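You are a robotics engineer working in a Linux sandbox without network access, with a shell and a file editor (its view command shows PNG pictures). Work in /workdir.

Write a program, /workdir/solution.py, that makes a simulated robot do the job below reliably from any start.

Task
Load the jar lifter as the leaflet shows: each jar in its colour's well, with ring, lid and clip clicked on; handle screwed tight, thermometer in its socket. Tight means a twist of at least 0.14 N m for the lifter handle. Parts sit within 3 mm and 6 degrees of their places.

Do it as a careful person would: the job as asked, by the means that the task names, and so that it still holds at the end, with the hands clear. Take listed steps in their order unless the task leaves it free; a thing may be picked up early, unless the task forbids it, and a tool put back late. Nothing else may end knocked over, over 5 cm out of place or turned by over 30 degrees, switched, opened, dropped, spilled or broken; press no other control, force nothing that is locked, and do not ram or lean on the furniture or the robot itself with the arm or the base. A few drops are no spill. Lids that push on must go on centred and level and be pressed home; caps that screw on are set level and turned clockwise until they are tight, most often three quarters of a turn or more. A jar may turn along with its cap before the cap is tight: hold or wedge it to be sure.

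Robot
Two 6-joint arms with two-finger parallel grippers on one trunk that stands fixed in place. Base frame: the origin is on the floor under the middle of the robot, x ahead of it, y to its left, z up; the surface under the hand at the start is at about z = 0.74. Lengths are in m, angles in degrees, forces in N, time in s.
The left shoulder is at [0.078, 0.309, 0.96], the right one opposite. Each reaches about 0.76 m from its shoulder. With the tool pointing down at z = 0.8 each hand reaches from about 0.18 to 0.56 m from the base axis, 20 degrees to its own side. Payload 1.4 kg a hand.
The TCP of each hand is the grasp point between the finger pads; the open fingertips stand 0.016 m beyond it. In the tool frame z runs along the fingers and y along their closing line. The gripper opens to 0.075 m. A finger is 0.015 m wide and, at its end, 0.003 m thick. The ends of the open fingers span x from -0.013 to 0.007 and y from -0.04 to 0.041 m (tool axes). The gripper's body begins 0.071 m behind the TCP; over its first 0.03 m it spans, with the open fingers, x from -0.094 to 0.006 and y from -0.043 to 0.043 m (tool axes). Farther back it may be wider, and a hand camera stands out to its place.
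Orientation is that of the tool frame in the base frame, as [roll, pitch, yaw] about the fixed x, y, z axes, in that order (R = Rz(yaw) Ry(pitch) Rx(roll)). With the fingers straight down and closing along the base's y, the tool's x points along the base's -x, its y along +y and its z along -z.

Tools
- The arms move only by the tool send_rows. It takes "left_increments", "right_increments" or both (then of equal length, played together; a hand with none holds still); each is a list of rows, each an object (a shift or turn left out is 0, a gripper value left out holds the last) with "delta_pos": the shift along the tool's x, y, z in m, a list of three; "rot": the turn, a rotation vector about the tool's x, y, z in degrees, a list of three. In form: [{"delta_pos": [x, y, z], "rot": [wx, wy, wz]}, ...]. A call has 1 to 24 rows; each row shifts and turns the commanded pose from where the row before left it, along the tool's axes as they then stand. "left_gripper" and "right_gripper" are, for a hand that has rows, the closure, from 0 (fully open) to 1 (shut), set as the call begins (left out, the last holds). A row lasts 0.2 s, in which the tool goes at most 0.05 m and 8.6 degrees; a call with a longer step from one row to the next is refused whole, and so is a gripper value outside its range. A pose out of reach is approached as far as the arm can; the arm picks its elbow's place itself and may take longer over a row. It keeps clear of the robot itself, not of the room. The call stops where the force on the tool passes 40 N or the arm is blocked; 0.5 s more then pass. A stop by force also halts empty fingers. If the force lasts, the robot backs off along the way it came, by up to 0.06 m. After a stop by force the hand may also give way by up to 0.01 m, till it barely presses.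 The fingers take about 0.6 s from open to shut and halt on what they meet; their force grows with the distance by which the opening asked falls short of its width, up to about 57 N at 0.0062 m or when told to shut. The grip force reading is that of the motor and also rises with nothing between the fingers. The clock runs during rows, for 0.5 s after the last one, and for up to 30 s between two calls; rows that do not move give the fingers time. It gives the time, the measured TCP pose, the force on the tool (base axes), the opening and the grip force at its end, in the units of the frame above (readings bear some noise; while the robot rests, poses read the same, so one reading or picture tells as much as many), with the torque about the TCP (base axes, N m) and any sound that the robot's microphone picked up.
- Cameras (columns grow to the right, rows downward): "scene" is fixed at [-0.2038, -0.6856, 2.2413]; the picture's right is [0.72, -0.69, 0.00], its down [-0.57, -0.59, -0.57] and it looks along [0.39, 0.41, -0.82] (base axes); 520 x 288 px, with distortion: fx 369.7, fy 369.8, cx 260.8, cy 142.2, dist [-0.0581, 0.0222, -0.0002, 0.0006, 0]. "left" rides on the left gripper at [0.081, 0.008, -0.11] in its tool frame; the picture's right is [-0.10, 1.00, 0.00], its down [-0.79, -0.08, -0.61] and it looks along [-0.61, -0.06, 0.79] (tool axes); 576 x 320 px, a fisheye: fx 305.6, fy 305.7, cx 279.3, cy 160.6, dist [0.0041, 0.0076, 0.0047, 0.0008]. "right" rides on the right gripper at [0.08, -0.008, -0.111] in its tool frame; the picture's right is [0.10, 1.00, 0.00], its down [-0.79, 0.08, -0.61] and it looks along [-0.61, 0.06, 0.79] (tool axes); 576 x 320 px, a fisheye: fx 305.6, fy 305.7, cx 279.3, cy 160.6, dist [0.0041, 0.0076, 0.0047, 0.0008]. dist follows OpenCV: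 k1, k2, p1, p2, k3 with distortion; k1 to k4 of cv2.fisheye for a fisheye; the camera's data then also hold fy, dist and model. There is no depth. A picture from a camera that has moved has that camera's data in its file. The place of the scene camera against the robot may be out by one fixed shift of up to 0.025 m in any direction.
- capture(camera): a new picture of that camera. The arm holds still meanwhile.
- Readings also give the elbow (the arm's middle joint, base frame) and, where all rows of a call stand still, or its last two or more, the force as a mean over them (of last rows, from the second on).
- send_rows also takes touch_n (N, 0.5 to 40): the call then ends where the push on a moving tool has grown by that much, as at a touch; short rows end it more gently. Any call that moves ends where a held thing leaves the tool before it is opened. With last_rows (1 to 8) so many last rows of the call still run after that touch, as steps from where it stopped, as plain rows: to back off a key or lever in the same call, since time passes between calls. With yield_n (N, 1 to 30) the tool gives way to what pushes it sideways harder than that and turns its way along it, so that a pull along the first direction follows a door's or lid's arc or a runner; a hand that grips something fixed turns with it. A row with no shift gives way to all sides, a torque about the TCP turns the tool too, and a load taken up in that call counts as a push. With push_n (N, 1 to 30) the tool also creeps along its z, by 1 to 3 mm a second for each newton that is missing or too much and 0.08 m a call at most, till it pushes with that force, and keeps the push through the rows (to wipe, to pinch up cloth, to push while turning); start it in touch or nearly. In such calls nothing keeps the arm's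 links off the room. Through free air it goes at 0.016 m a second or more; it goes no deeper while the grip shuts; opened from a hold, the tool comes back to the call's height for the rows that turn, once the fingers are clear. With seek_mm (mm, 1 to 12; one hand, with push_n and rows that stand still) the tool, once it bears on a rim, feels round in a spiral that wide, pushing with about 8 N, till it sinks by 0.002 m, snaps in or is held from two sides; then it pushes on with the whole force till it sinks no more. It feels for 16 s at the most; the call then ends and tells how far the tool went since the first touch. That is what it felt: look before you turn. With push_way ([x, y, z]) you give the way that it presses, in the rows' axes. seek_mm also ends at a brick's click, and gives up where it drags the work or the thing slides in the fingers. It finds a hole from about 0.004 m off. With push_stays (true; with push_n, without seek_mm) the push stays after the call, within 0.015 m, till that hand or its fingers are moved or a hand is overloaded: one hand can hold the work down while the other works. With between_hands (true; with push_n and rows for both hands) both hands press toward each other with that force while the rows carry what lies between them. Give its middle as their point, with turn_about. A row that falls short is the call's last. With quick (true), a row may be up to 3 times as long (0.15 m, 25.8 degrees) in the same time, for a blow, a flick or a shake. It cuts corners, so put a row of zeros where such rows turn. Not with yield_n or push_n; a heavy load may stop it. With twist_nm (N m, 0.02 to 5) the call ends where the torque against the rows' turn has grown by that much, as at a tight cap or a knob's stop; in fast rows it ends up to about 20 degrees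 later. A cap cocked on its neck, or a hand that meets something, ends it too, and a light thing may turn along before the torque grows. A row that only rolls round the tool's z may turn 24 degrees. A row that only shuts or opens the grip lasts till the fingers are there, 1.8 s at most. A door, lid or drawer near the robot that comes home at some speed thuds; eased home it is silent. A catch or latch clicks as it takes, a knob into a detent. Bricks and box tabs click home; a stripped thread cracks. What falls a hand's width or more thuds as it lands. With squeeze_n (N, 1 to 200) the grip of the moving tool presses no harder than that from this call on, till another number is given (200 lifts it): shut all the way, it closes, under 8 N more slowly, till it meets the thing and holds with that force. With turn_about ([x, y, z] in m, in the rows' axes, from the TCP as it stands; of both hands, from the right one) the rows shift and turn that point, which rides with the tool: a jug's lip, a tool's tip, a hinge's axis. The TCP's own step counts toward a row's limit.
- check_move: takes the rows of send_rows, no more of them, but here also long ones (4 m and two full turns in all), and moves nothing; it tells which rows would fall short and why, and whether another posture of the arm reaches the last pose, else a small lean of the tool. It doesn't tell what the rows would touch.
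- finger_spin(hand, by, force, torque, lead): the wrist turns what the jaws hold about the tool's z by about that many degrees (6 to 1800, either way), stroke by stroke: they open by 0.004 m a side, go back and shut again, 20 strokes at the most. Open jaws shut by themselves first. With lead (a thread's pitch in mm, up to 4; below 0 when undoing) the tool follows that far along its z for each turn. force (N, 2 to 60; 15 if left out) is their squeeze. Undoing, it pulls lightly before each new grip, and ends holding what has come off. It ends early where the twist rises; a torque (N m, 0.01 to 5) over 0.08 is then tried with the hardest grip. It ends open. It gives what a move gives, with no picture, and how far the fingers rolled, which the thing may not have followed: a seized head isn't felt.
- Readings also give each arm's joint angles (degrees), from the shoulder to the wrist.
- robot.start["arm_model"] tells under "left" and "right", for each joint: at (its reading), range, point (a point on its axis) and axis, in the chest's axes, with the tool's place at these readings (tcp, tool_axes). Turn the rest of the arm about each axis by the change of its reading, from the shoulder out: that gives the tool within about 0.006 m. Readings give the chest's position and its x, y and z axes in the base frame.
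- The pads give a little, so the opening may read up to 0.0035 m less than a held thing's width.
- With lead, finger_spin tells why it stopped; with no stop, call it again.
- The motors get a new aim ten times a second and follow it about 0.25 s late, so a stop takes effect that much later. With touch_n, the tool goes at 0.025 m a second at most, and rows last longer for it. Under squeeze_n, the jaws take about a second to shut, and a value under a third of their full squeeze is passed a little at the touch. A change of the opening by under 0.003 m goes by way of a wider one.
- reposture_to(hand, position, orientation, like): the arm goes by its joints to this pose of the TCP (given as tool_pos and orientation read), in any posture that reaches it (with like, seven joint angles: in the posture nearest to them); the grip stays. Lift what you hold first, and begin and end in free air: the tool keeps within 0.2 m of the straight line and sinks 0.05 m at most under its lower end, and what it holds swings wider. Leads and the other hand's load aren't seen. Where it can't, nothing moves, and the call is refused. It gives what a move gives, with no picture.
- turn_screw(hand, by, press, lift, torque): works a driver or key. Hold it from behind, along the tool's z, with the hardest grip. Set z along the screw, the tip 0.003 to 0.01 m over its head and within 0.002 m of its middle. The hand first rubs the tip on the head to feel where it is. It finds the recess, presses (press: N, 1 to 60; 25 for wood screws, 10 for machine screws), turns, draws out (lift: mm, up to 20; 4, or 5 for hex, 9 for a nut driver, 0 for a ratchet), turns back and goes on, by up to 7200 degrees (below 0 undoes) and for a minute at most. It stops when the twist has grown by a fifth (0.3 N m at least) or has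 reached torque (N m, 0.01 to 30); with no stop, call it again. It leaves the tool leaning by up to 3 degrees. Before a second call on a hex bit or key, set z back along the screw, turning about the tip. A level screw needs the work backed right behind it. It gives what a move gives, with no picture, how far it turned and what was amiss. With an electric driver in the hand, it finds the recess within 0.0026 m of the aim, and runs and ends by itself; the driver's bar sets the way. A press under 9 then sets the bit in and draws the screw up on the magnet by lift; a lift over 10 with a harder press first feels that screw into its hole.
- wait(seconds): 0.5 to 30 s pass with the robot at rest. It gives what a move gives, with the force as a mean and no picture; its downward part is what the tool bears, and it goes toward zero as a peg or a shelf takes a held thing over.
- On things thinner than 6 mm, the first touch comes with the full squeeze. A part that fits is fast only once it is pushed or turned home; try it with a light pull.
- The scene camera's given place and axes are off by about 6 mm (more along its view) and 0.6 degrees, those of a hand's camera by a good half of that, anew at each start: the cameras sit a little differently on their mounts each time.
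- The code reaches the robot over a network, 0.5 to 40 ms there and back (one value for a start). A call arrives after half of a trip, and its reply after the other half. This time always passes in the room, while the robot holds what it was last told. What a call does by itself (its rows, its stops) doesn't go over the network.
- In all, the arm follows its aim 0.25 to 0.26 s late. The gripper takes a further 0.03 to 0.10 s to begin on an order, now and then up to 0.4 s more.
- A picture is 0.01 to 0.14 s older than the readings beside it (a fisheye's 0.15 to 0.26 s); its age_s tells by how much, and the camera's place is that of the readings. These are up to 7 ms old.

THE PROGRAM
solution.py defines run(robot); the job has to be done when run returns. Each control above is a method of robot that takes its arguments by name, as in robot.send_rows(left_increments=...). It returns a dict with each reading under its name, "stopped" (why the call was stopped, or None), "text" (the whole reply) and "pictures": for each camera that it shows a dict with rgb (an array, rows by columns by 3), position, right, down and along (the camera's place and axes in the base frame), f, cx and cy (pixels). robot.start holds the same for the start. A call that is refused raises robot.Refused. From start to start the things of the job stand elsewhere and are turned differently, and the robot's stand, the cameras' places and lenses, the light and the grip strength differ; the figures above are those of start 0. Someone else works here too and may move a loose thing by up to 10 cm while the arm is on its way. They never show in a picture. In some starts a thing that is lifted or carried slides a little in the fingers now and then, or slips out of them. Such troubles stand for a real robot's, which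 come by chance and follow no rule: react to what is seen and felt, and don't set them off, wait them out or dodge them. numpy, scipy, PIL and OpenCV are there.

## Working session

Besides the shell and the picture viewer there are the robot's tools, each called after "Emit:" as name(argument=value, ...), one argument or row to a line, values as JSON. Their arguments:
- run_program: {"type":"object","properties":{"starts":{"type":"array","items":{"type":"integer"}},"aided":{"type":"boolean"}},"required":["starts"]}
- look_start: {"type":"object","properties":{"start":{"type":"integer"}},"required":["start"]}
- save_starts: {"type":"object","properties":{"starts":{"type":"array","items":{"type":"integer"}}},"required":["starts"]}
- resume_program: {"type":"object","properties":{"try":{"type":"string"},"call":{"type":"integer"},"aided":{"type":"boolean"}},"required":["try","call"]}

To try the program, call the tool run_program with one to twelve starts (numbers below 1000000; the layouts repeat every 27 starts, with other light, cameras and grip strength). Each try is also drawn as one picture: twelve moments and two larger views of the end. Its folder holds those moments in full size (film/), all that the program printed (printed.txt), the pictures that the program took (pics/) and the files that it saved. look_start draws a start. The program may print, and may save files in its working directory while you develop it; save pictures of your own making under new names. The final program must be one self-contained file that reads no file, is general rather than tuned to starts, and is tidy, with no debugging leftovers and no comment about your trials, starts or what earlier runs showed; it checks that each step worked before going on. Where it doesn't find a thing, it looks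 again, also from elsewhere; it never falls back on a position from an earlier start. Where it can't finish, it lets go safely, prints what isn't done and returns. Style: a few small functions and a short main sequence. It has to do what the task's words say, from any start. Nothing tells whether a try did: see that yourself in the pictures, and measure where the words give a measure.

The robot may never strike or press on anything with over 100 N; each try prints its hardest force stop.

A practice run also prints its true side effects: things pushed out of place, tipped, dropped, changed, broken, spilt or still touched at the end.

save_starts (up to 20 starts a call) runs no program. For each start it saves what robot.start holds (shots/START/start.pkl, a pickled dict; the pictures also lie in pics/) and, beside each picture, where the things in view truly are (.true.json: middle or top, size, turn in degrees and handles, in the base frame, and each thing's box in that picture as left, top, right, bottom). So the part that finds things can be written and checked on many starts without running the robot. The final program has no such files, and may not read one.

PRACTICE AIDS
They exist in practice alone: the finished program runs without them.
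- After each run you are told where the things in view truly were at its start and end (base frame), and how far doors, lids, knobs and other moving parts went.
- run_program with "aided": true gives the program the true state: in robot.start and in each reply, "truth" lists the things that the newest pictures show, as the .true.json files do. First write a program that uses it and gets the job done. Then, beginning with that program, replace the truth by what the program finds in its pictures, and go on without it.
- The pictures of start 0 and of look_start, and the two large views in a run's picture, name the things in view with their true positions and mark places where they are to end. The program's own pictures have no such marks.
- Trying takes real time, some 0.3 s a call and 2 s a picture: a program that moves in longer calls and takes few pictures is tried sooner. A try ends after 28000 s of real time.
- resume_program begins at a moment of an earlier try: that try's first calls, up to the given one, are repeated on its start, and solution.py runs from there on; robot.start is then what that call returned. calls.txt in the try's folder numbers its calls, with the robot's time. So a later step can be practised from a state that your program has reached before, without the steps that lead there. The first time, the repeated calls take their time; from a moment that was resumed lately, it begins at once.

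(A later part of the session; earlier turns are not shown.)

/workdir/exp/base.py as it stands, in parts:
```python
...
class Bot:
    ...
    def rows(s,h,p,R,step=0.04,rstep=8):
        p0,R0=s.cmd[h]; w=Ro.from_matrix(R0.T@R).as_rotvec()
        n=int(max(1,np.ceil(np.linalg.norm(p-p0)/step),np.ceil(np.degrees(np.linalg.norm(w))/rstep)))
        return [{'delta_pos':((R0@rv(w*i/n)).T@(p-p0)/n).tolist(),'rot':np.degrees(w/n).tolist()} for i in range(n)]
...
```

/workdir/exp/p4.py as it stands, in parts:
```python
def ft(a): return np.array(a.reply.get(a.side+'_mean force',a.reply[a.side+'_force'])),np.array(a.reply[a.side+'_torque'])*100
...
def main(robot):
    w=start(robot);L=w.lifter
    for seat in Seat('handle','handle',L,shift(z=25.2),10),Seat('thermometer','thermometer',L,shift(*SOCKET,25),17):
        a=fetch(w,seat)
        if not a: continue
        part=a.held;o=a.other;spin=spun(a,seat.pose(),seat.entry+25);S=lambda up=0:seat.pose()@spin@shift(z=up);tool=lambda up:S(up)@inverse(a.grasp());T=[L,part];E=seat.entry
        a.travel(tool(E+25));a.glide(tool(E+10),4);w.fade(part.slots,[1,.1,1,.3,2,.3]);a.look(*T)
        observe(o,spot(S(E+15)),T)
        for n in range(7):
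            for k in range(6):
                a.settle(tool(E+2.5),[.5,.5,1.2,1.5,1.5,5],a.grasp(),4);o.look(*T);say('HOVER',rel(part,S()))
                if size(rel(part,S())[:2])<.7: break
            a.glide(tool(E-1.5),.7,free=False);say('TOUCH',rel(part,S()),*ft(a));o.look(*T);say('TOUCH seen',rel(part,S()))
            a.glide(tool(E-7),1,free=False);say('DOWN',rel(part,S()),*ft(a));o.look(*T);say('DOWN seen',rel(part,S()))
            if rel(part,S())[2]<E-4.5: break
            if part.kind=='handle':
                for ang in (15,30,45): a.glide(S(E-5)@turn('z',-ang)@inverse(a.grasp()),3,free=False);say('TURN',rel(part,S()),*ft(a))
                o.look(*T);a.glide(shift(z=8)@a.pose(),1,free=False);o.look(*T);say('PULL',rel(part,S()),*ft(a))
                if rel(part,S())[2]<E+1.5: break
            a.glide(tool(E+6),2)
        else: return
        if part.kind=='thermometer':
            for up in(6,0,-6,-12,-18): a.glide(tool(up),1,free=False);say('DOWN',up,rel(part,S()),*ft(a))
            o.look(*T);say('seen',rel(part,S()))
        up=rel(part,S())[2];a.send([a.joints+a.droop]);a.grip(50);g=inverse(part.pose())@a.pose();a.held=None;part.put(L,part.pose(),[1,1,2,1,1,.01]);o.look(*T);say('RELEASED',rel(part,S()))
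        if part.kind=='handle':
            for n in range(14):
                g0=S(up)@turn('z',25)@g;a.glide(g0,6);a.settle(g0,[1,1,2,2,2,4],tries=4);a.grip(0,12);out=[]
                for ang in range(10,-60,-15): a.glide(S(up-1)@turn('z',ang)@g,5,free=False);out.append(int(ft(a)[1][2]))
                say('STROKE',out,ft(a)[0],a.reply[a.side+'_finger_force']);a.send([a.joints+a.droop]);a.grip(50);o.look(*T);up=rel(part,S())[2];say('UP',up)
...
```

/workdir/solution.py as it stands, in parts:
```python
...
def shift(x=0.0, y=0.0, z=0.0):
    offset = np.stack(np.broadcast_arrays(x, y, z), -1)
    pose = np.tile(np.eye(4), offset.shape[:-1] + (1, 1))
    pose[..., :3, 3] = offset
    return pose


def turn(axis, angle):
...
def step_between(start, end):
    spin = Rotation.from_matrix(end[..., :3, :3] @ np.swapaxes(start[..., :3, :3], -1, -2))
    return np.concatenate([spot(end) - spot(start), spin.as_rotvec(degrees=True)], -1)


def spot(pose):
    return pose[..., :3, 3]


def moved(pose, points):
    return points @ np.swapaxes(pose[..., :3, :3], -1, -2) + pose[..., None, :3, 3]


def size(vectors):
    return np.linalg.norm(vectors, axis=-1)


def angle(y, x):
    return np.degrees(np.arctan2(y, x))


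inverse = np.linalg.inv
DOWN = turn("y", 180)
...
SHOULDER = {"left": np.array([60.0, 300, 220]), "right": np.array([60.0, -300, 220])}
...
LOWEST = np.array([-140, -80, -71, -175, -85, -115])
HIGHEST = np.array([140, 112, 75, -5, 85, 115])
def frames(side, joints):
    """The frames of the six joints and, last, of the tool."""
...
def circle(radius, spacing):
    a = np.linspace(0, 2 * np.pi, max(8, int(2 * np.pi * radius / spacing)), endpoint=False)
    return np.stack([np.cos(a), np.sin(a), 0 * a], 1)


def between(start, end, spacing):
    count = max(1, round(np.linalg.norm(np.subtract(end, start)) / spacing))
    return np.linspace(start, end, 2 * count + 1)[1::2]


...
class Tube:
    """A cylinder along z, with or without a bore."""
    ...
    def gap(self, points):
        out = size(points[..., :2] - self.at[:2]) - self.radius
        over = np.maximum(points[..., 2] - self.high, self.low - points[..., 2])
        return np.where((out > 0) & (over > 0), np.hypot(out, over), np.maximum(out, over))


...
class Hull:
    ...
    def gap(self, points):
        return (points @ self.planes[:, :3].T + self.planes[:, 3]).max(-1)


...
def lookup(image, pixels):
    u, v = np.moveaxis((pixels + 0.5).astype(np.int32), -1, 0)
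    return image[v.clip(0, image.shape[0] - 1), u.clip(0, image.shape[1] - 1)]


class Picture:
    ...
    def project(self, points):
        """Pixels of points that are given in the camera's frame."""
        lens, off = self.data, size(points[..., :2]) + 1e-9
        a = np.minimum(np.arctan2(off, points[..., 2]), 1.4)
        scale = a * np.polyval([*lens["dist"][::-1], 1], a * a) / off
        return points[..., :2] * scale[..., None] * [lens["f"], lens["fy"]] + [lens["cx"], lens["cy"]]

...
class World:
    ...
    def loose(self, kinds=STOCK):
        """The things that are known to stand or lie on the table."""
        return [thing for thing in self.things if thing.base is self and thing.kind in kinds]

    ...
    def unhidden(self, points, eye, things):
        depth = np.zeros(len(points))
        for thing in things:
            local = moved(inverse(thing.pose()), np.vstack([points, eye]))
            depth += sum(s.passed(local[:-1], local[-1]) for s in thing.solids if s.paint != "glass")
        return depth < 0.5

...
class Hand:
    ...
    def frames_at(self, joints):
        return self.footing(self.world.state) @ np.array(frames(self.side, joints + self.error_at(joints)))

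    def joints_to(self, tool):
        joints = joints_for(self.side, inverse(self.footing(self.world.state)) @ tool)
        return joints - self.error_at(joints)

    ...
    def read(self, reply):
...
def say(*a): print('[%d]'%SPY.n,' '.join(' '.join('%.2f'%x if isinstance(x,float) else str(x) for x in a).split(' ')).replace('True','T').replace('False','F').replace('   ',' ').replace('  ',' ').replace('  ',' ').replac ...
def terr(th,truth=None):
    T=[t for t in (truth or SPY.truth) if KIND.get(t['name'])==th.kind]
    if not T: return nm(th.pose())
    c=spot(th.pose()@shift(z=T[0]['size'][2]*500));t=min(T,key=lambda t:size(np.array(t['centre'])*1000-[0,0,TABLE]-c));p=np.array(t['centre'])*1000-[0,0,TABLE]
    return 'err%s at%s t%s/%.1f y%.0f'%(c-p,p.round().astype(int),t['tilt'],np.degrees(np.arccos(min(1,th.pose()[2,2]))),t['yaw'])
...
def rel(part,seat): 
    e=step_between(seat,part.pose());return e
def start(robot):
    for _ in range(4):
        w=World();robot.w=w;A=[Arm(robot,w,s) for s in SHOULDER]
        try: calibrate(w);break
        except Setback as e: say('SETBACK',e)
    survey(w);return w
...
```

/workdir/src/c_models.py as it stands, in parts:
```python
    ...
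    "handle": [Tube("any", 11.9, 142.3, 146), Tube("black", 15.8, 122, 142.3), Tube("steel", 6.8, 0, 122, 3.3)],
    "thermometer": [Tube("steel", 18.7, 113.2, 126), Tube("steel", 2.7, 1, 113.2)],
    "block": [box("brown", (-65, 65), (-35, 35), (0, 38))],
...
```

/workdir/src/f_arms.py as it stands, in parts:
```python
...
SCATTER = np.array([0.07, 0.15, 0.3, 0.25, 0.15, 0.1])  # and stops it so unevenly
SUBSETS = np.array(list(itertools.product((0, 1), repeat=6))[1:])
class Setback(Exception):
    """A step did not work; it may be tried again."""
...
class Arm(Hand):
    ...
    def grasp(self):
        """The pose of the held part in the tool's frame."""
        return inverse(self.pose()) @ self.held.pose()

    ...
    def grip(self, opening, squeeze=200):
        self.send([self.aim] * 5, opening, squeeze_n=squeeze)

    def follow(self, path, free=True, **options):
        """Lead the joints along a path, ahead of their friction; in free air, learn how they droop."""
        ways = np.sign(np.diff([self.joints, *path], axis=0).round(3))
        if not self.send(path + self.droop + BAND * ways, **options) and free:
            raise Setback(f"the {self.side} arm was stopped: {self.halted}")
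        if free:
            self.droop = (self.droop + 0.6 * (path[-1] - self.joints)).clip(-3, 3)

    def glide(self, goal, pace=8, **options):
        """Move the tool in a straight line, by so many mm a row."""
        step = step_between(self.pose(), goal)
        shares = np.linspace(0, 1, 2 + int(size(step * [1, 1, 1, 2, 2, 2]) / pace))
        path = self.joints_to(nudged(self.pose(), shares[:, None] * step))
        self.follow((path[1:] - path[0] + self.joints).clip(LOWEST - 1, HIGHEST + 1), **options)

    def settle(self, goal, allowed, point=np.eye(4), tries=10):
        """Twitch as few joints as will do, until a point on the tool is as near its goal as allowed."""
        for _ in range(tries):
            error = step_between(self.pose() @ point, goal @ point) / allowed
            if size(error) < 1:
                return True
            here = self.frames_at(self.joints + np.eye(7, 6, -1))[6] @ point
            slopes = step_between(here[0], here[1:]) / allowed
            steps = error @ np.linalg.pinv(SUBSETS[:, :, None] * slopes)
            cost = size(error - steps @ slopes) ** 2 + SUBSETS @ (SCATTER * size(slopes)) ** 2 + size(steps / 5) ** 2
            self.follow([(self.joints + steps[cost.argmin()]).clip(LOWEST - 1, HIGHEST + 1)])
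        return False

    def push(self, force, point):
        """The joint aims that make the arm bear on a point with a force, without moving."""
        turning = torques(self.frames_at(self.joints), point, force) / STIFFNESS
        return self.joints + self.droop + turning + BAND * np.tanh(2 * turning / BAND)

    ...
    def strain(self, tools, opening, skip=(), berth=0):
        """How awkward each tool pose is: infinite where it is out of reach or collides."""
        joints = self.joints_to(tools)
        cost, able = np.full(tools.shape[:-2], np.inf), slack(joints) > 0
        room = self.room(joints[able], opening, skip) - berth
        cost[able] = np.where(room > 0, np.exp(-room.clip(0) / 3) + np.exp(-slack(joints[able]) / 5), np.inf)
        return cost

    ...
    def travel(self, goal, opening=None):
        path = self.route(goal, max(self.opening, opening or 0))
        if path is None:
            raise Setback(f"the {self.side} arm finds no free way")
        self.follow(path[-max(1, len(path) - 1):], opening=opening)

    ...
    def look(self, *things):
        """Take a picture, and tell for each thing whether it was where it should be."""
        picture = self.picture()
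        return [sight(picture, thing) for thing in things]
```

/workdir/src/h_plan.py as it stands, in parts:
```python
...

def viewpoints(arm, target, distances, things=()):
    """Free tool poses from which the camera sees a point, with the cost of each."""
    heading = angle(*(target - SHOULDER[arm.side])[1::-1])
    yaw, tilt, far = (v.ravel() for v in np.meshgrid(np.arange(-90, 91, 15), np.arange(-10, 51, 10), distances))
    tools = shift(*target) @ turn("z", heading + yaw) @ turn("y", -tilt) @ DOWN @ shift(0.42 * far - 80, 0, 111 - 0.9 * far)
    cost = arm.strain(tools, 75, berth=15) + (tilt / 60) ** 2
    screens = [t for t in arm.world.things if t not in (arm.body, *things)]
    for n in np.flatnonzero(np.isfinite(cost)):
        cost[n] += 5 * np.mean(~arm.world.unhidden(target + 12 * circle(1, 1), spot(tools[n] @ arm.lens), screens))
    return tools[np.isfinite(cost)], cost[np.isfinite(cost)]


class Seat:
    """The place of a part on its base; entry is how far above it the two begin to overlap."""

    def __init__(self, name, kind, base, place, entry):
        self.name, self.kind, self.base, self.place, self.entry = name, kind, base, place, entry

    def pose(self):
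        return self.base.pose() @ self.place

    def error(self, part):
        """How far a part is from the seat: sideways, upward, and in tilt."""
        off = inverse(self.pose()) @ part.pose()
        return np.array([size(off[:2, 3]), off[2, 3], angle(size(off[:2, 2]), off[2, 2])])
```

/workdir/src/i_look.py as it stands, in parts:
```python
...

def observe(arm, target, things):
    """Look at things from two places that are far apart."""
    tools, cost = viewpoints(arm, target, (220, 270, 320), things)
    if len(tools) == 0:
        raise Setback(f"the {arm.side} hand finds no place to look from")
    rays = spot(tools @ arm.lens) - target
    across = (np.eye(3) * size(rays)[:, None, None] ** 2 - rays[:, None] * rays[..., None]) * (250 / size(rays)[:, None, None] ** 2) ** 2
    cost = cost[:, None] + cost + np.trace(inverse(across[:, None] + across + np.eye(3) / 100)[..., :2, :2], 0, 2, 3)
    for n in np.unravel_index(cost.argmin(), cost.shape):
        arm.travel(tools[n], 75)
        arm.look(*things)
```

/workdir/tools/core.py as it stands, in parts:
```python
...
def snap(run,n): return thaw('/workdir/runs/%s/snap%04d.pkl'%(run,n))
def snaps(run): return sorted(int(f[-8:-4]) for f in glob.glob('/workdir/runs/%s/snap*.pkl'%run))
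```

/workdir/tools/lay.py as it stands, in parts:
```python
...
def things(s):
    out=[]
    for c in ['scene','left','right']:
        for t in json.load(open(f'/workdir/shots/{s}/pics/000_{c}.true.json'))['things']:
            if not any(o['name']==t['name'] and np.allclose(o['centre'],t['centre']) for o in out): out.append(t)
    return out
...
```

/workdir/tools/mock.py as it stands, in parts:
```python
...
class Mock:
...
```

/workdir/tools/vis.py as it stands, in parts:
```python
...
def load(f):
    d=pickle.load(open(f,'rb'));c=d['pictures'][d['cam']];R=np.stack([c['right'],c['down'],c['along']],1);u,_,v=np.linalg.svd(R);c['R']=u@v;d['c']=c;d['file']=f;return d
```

View /workdir/view/a.png

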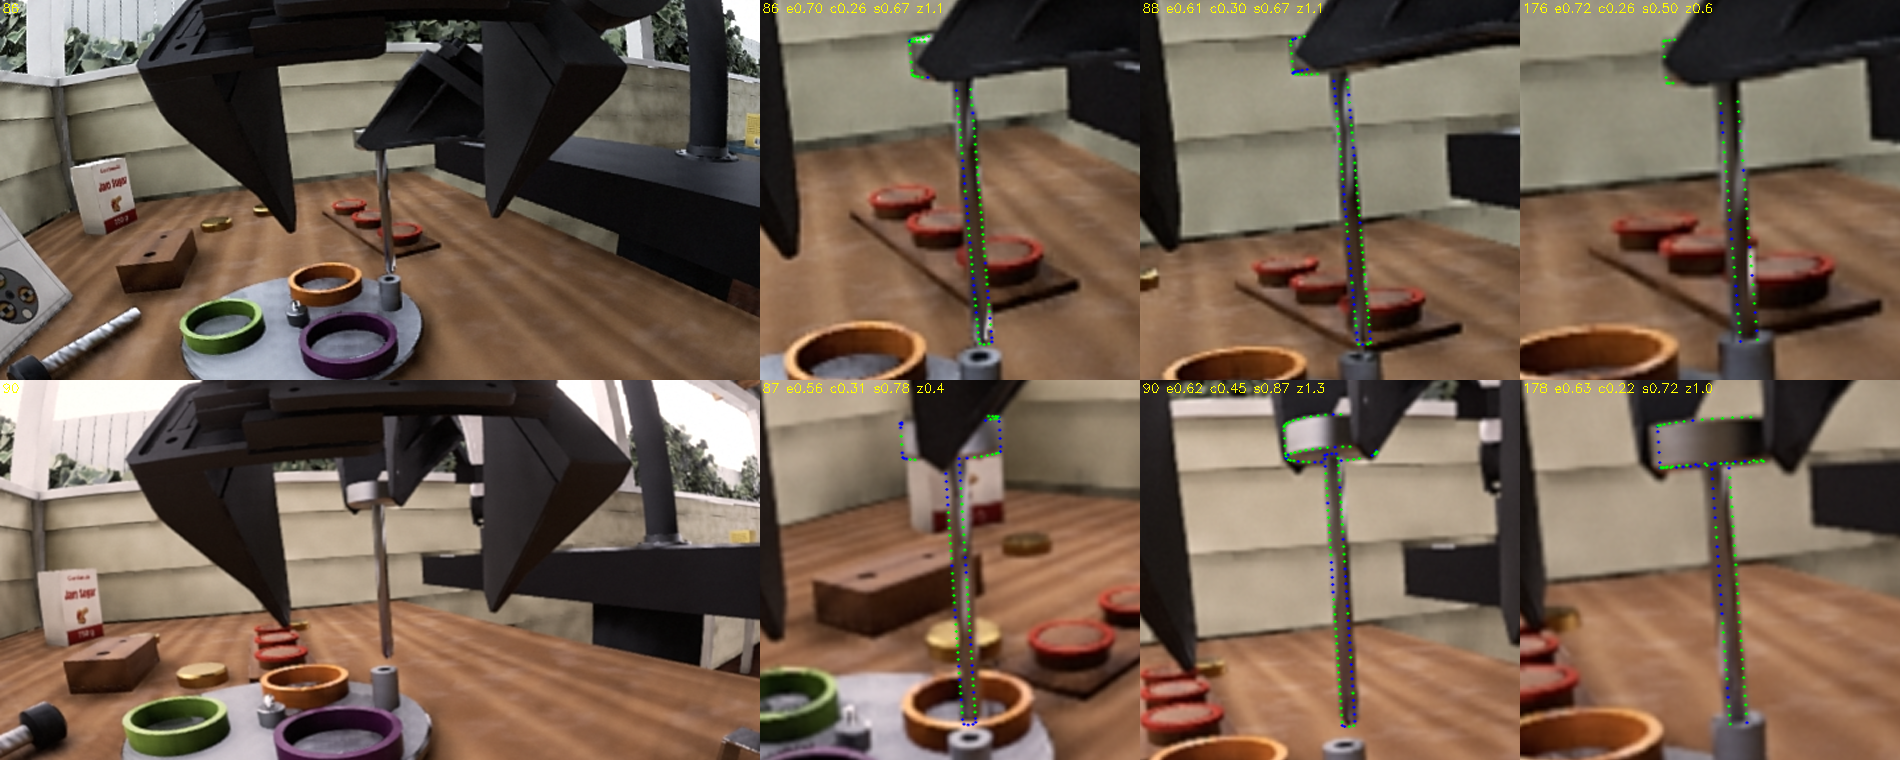

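```bash
cd /workdir && python3 - <<'E'
s=open('src/c_models.py').read()
s=s.replace('[Tube("steel", 18.7, 113.2, 126), Tube("steel", 2.7, 1, 113.2)]','[Tube("steel", 18.9, 113.2, 126), Tube("steel", 3, 0, 113.2)]')
open('src/c_models.py','w').write(s)
s=open('src/f_arms.py').read()
a,b=s.index('    def settle'),s.index('    def push')
s=s[:a]+'''    def settle(self, goal, allowed, point=np.eye(4), tries=5):
        """Twitch as few joints as will do, until a point on the tool is as near its goal as allowed.

        Sideways errors are those that would be left if the shoulder alone brought the point to the goal's height.
        Tells how many twitches it took.
        """
        for n in range(tries):
            here = self.frames_at(self.joints + np.eye(7, 6, -1))[6] @ point
            slopes, weights = step_between(here[0], here[1:]), np.eye(6) / allowed
            weights[2, :2] = -slopes[1, :2] / slopes[1, 2] / allowed[:2]
            error, slopes = step_between(self.pose() @ point, goal @ point) @ weights, slopes @ weights
            if size(error) < 1:
                return n
            steps = error @ np.linalg.pinv(SUBSETS[:, :, None] * slopes)
            cost = size(error - steps @ slopes) ** 2 + SUBSETS @ (SCATTER * size(slopes)) ** 2 + size(steps / 5) ** 2
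            self.follow([(self.joints + steps[cost.argmin()]).clip(LOWEST - 1, HIGHEST + 1)])
        return tries

    def dipped(self, joints, depth):
        """Joint angles that have the tool so much lower by the shoulder alone, which keeps it from straying."""
        reach = size((spot(frames(self.side, joints)[6]) - SHOULDER[self.side])[:2]) - 20
        return joints + np.multiply.outer(angle(depth, reach), np.arange(6) == 1)

'''+s[b:]
open('src/f_arms.py','w').write(s)
s=open('src/h_plan.py').read()
a,b=s.index('def viewpoints'),s.index('class Seat')
s=s[:a]+s[b:]
open('src/h_plan.py','w').write(s)
s=open('src/i_look.py').read()
s=s[:s.index('def observe')]+'''def viewpoints(arm, points, things):
    """Free tool poses whose cameras see the first of some points, and the share of them all that each sees."""
    arm.grip(0)
    picture, away = arm.picture(), points[0] - SHOULDER[arm.side]
    yaw, tilt, aside, ahead, far = arm.world.random.uniform([-80, -10, -38, 15, 170], [80, 50, 38, 35, 380], (1500, 5)).T
    in_view = spot(arm.lens) + spot(turn("y", -ahead) @ turn("x", aside) @ shift(z=far))
    tools = shift(*points[0]) @ turn("z", angle(away[1], away[0]) + yaw) @ turn("y", -tilt) @ DOWN @ shift(*-in_view.T)
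    tools = tools[arm.strain(tools, 0, berth=15) < 1][:300]
    seen = lookup(picture.free, picture.project(moved(inverse(tools @ arm.lens), points)))
    screens = [t for t in arm.world.things if t not in (arm.body, *things) and size(spot(t.pose()) - points[0]) < 300]
    seen &= np.reshape([arm.world.unhidden(points, eye, screens) for eye in spot(tools @ arm.lens)], seen.shape) > 0
    if not seen[:, 0].any():
        raise Setback(f"the {arm.side} hand finds no place to look from")
    return tools[seen[:, 0]], seen[seen[:, 0]].mean(1)


def observe(arm, foot, things):
    """Look at a rod that stands over its seat from two places that are far apart."""
    tools, shares = viewpoints(arm, foot + np.vstack([between([0, 0, 0], [0, 0, 100], 10), 50 * circle(1, 1) - [0, 0, 8]]), things)
    rays = spot(tools @ arm.lens) - foot
    squares = size(rays)[:, None, None] ** 2
    worth = (np.eye(3) * squares - rays[:, None] * rays[..., None]) * (300 * shares[:, None, None] / squares) ** 2
    doubt = np.trace(inverse(worth[:, None] + worth + np.eye(3) / 100)[..., :2, :2], 0, 2, 3)
    for n in np.unravel_index(doubt.argmin(), doubt.shape):
        arm.travel(tools[n])
        arm.look(*things)

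'''
open('src/i_look.py','w').write(s)
s=open('exp/p4.py').read()
a,b=s.index("        observe(o,"),s.index("        if part.kind=='thermometer'")
s=s[:a]+'''        observe(o,spot(S(E)),T)
        for n in range(10):
            off=shift(*(1.3*circle(1,1)[3*n%8] if n>1 else (0,0)))
            for k in range(5):
                moves=a.settle(a.frames_at(a.dipped(a.joints_to(off@tool(E)),-5))[6],[.45,.45,3,2.5,2.5,8],a.grasp(),6)
                if k and not moves: break
                a.look(*T);o.look(*T);say('HOVER',moves,rel(part,S()))
            a.follow(a.dipped(a.joints,np.linspace(2,rel(part,S(E))[2]+6,6)),free=False);say('DOWN',spot(off)[:2],rel(part,S()),*ft(a));o.look(*T);say('DOWN seen',rel(part,S()))
            if rel(part,S())[2]<E-3: break
            if part.kind=='handle' and n%3==1:
                for ang in (15,30,45): a.glide(S(E-5)@turn('z',-ang)@inverse(a.grasp()),3,free=False);say('TURN',rel(part,S()),*ft(a))
                o.look(*T);a.glide(shift(z=8)@a.pose(),1,free=False);o.look(*T);say('PULL',rel(part,S()),*ft(a))
                if rel(part,S())[2]<E+1.5: break
            a.follow([a.dipped(a.joints,-8)])
        else: return
        if part.kind=='handle':
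            for up in(0,-6): a.glide(tool(up),1,free=False);say('DOWN',up,rel(part,S()),*ft(a))
'''+s[b:]
s=s.replace("w=start(robot);","w=start(robot);pickle.dump([(t.kind,t.pose()) for t in w.loose()],open('lay.pkl','wb'));")
open('exp/p4.py','w').write(s)
E
./mk exp/p4.py
cat > tools/mock2.py <<'E'
# logic test: layout known, vision always agrees, fingers stop on the part. mock2.py N
import os,sys;sys.path.insert(0,'/workdir/tools')
from mock import *
def build(n,d):
    m=Mock(n);os.system('rm -rf '+d);os.makedirs(d);os.chdir(d);g={};exec(compile(open('/workdir/solution.py').read(),'/workdir/solution.py','exec'),g)
    lay=pickle.load(open('/workdir/view/lay%d.pkl'%n,'rb'))
    def survey(w):
        if w.lifter in w.things: return
        for k,P in lay:
            t=next(t for t in w.stock if t.kind==k and t not in w.things);w.things.append(t.lay(P,1))
    g.update(calibrate=lambda w:None,survey=survey,sight=lambda p,t:True,freeze=lambda w:{})
    ins=g['instrument']
    def instrument(): ins();g['sight']=lambda p,t:True
    g['instrument']=instrument;rows=m.send_rows;m.width={}
    def send_rows(**kw):
        r=rows(**kw);w=g['SPY'].w
        for a in w.arms:
            if kw.get(a.side+'_gripper')==1:
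                y=np.arange(-37,37,.5)
                for z in (8,12,15):
                    p=g['moved'](a.pose(),np.c_[0*y-2,y,0*y+z]);r[a.side+'_opening']=max(r[a.side+'_opening'],*[(t.gap(g['moved'](np.linalg.inv(t.pose()),p))<0).sum()/2000 for t in w.things if t.kind in g['HOLDS']])
        return r
    m.send_rows=send_rows;return m,g
if __name__=='__main__':
    m,g=build(int(sys.argv[1]),'/tmp/mock'+sys.argv[1]);g['run'](m);print('mock',sys.argv[1],m.n,m.r['time'])
E
python3 - <<'E'
exec(open('/workdir/tools/core.py').read())
for n in (11,21,23,25):
    r='017_start%d'%n
    if n in(11,23): w=snap(r,min(k for k in snaps(r) if k>68))[0];pickle.dump([(t.kind,t.pose()) for t in w.loose()],open('view/lay%d.pkl'%n,'wb'))
E
python3 tools/f1.py 016_start40 & python3 tools/mock2.py 23; wait; python3 tools/mock2.py 13; head -20 /tmp/mock13/log.txt; tail -3 /tmp/mock13/log.txt
```

```text
mock 23 43 89.99999999999999
016_start40 20s apricot jar 0.61 err5
StopIteration()
mock 13 0 0.0
[0] > <lambda> 
[0] > survey 
[0] Traceback (most recent call last):
 File "/workdir/solution.py", line 1217, in run
 try: main(Spy(robot))
 ~~~~^^^^^^^^^^^^
 File "/workdir/solution.py", line 1243, in main
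 w=start(robot);pickle.dump([(t.kind,t.pose()) for t in w.loose()],open('lay.pkl','wb'));L=w.lifter
 File "/workdir/solution.py", line 1227, in start
 survey(w);return w
 ~~~~~~^^^
 File "/workdir/solution.py", line 1167, in g
 try: r=f(*a,**k)
  ~^^^^^^^^
 File "/workdir/tools/mock2.py", line 10, in survey
 t=next(t for t in w.stock if t.kind==k and t not in w.things);w.things.append(t.lay(P,1))
StopIteration

[0] cpu 0.52
StopIteration

[0] cpu 0.52
```

```bash
cd /workdir && ls && wc -l src/*.py && cat mk
```

```text
exp
mk
pics
runs
shots
solution.py
src
start0
tools
view
  129 src/a_geom.py
  135 src/b_shapes.py
   23 src/c_models.py
   88 src/d_vision.py
  246 src/e_world.py
  170 src/f_arms.py
   86 src/g_find.py
   93 src/h_plan.py
  101 src/i_look.py
   63 src/j_skills.py
 1134 total
#!/bin/sh
cd /workdir; cat src/[a-y]_*.py exp/dev.py exp/common.py "$@" > solution.py
```

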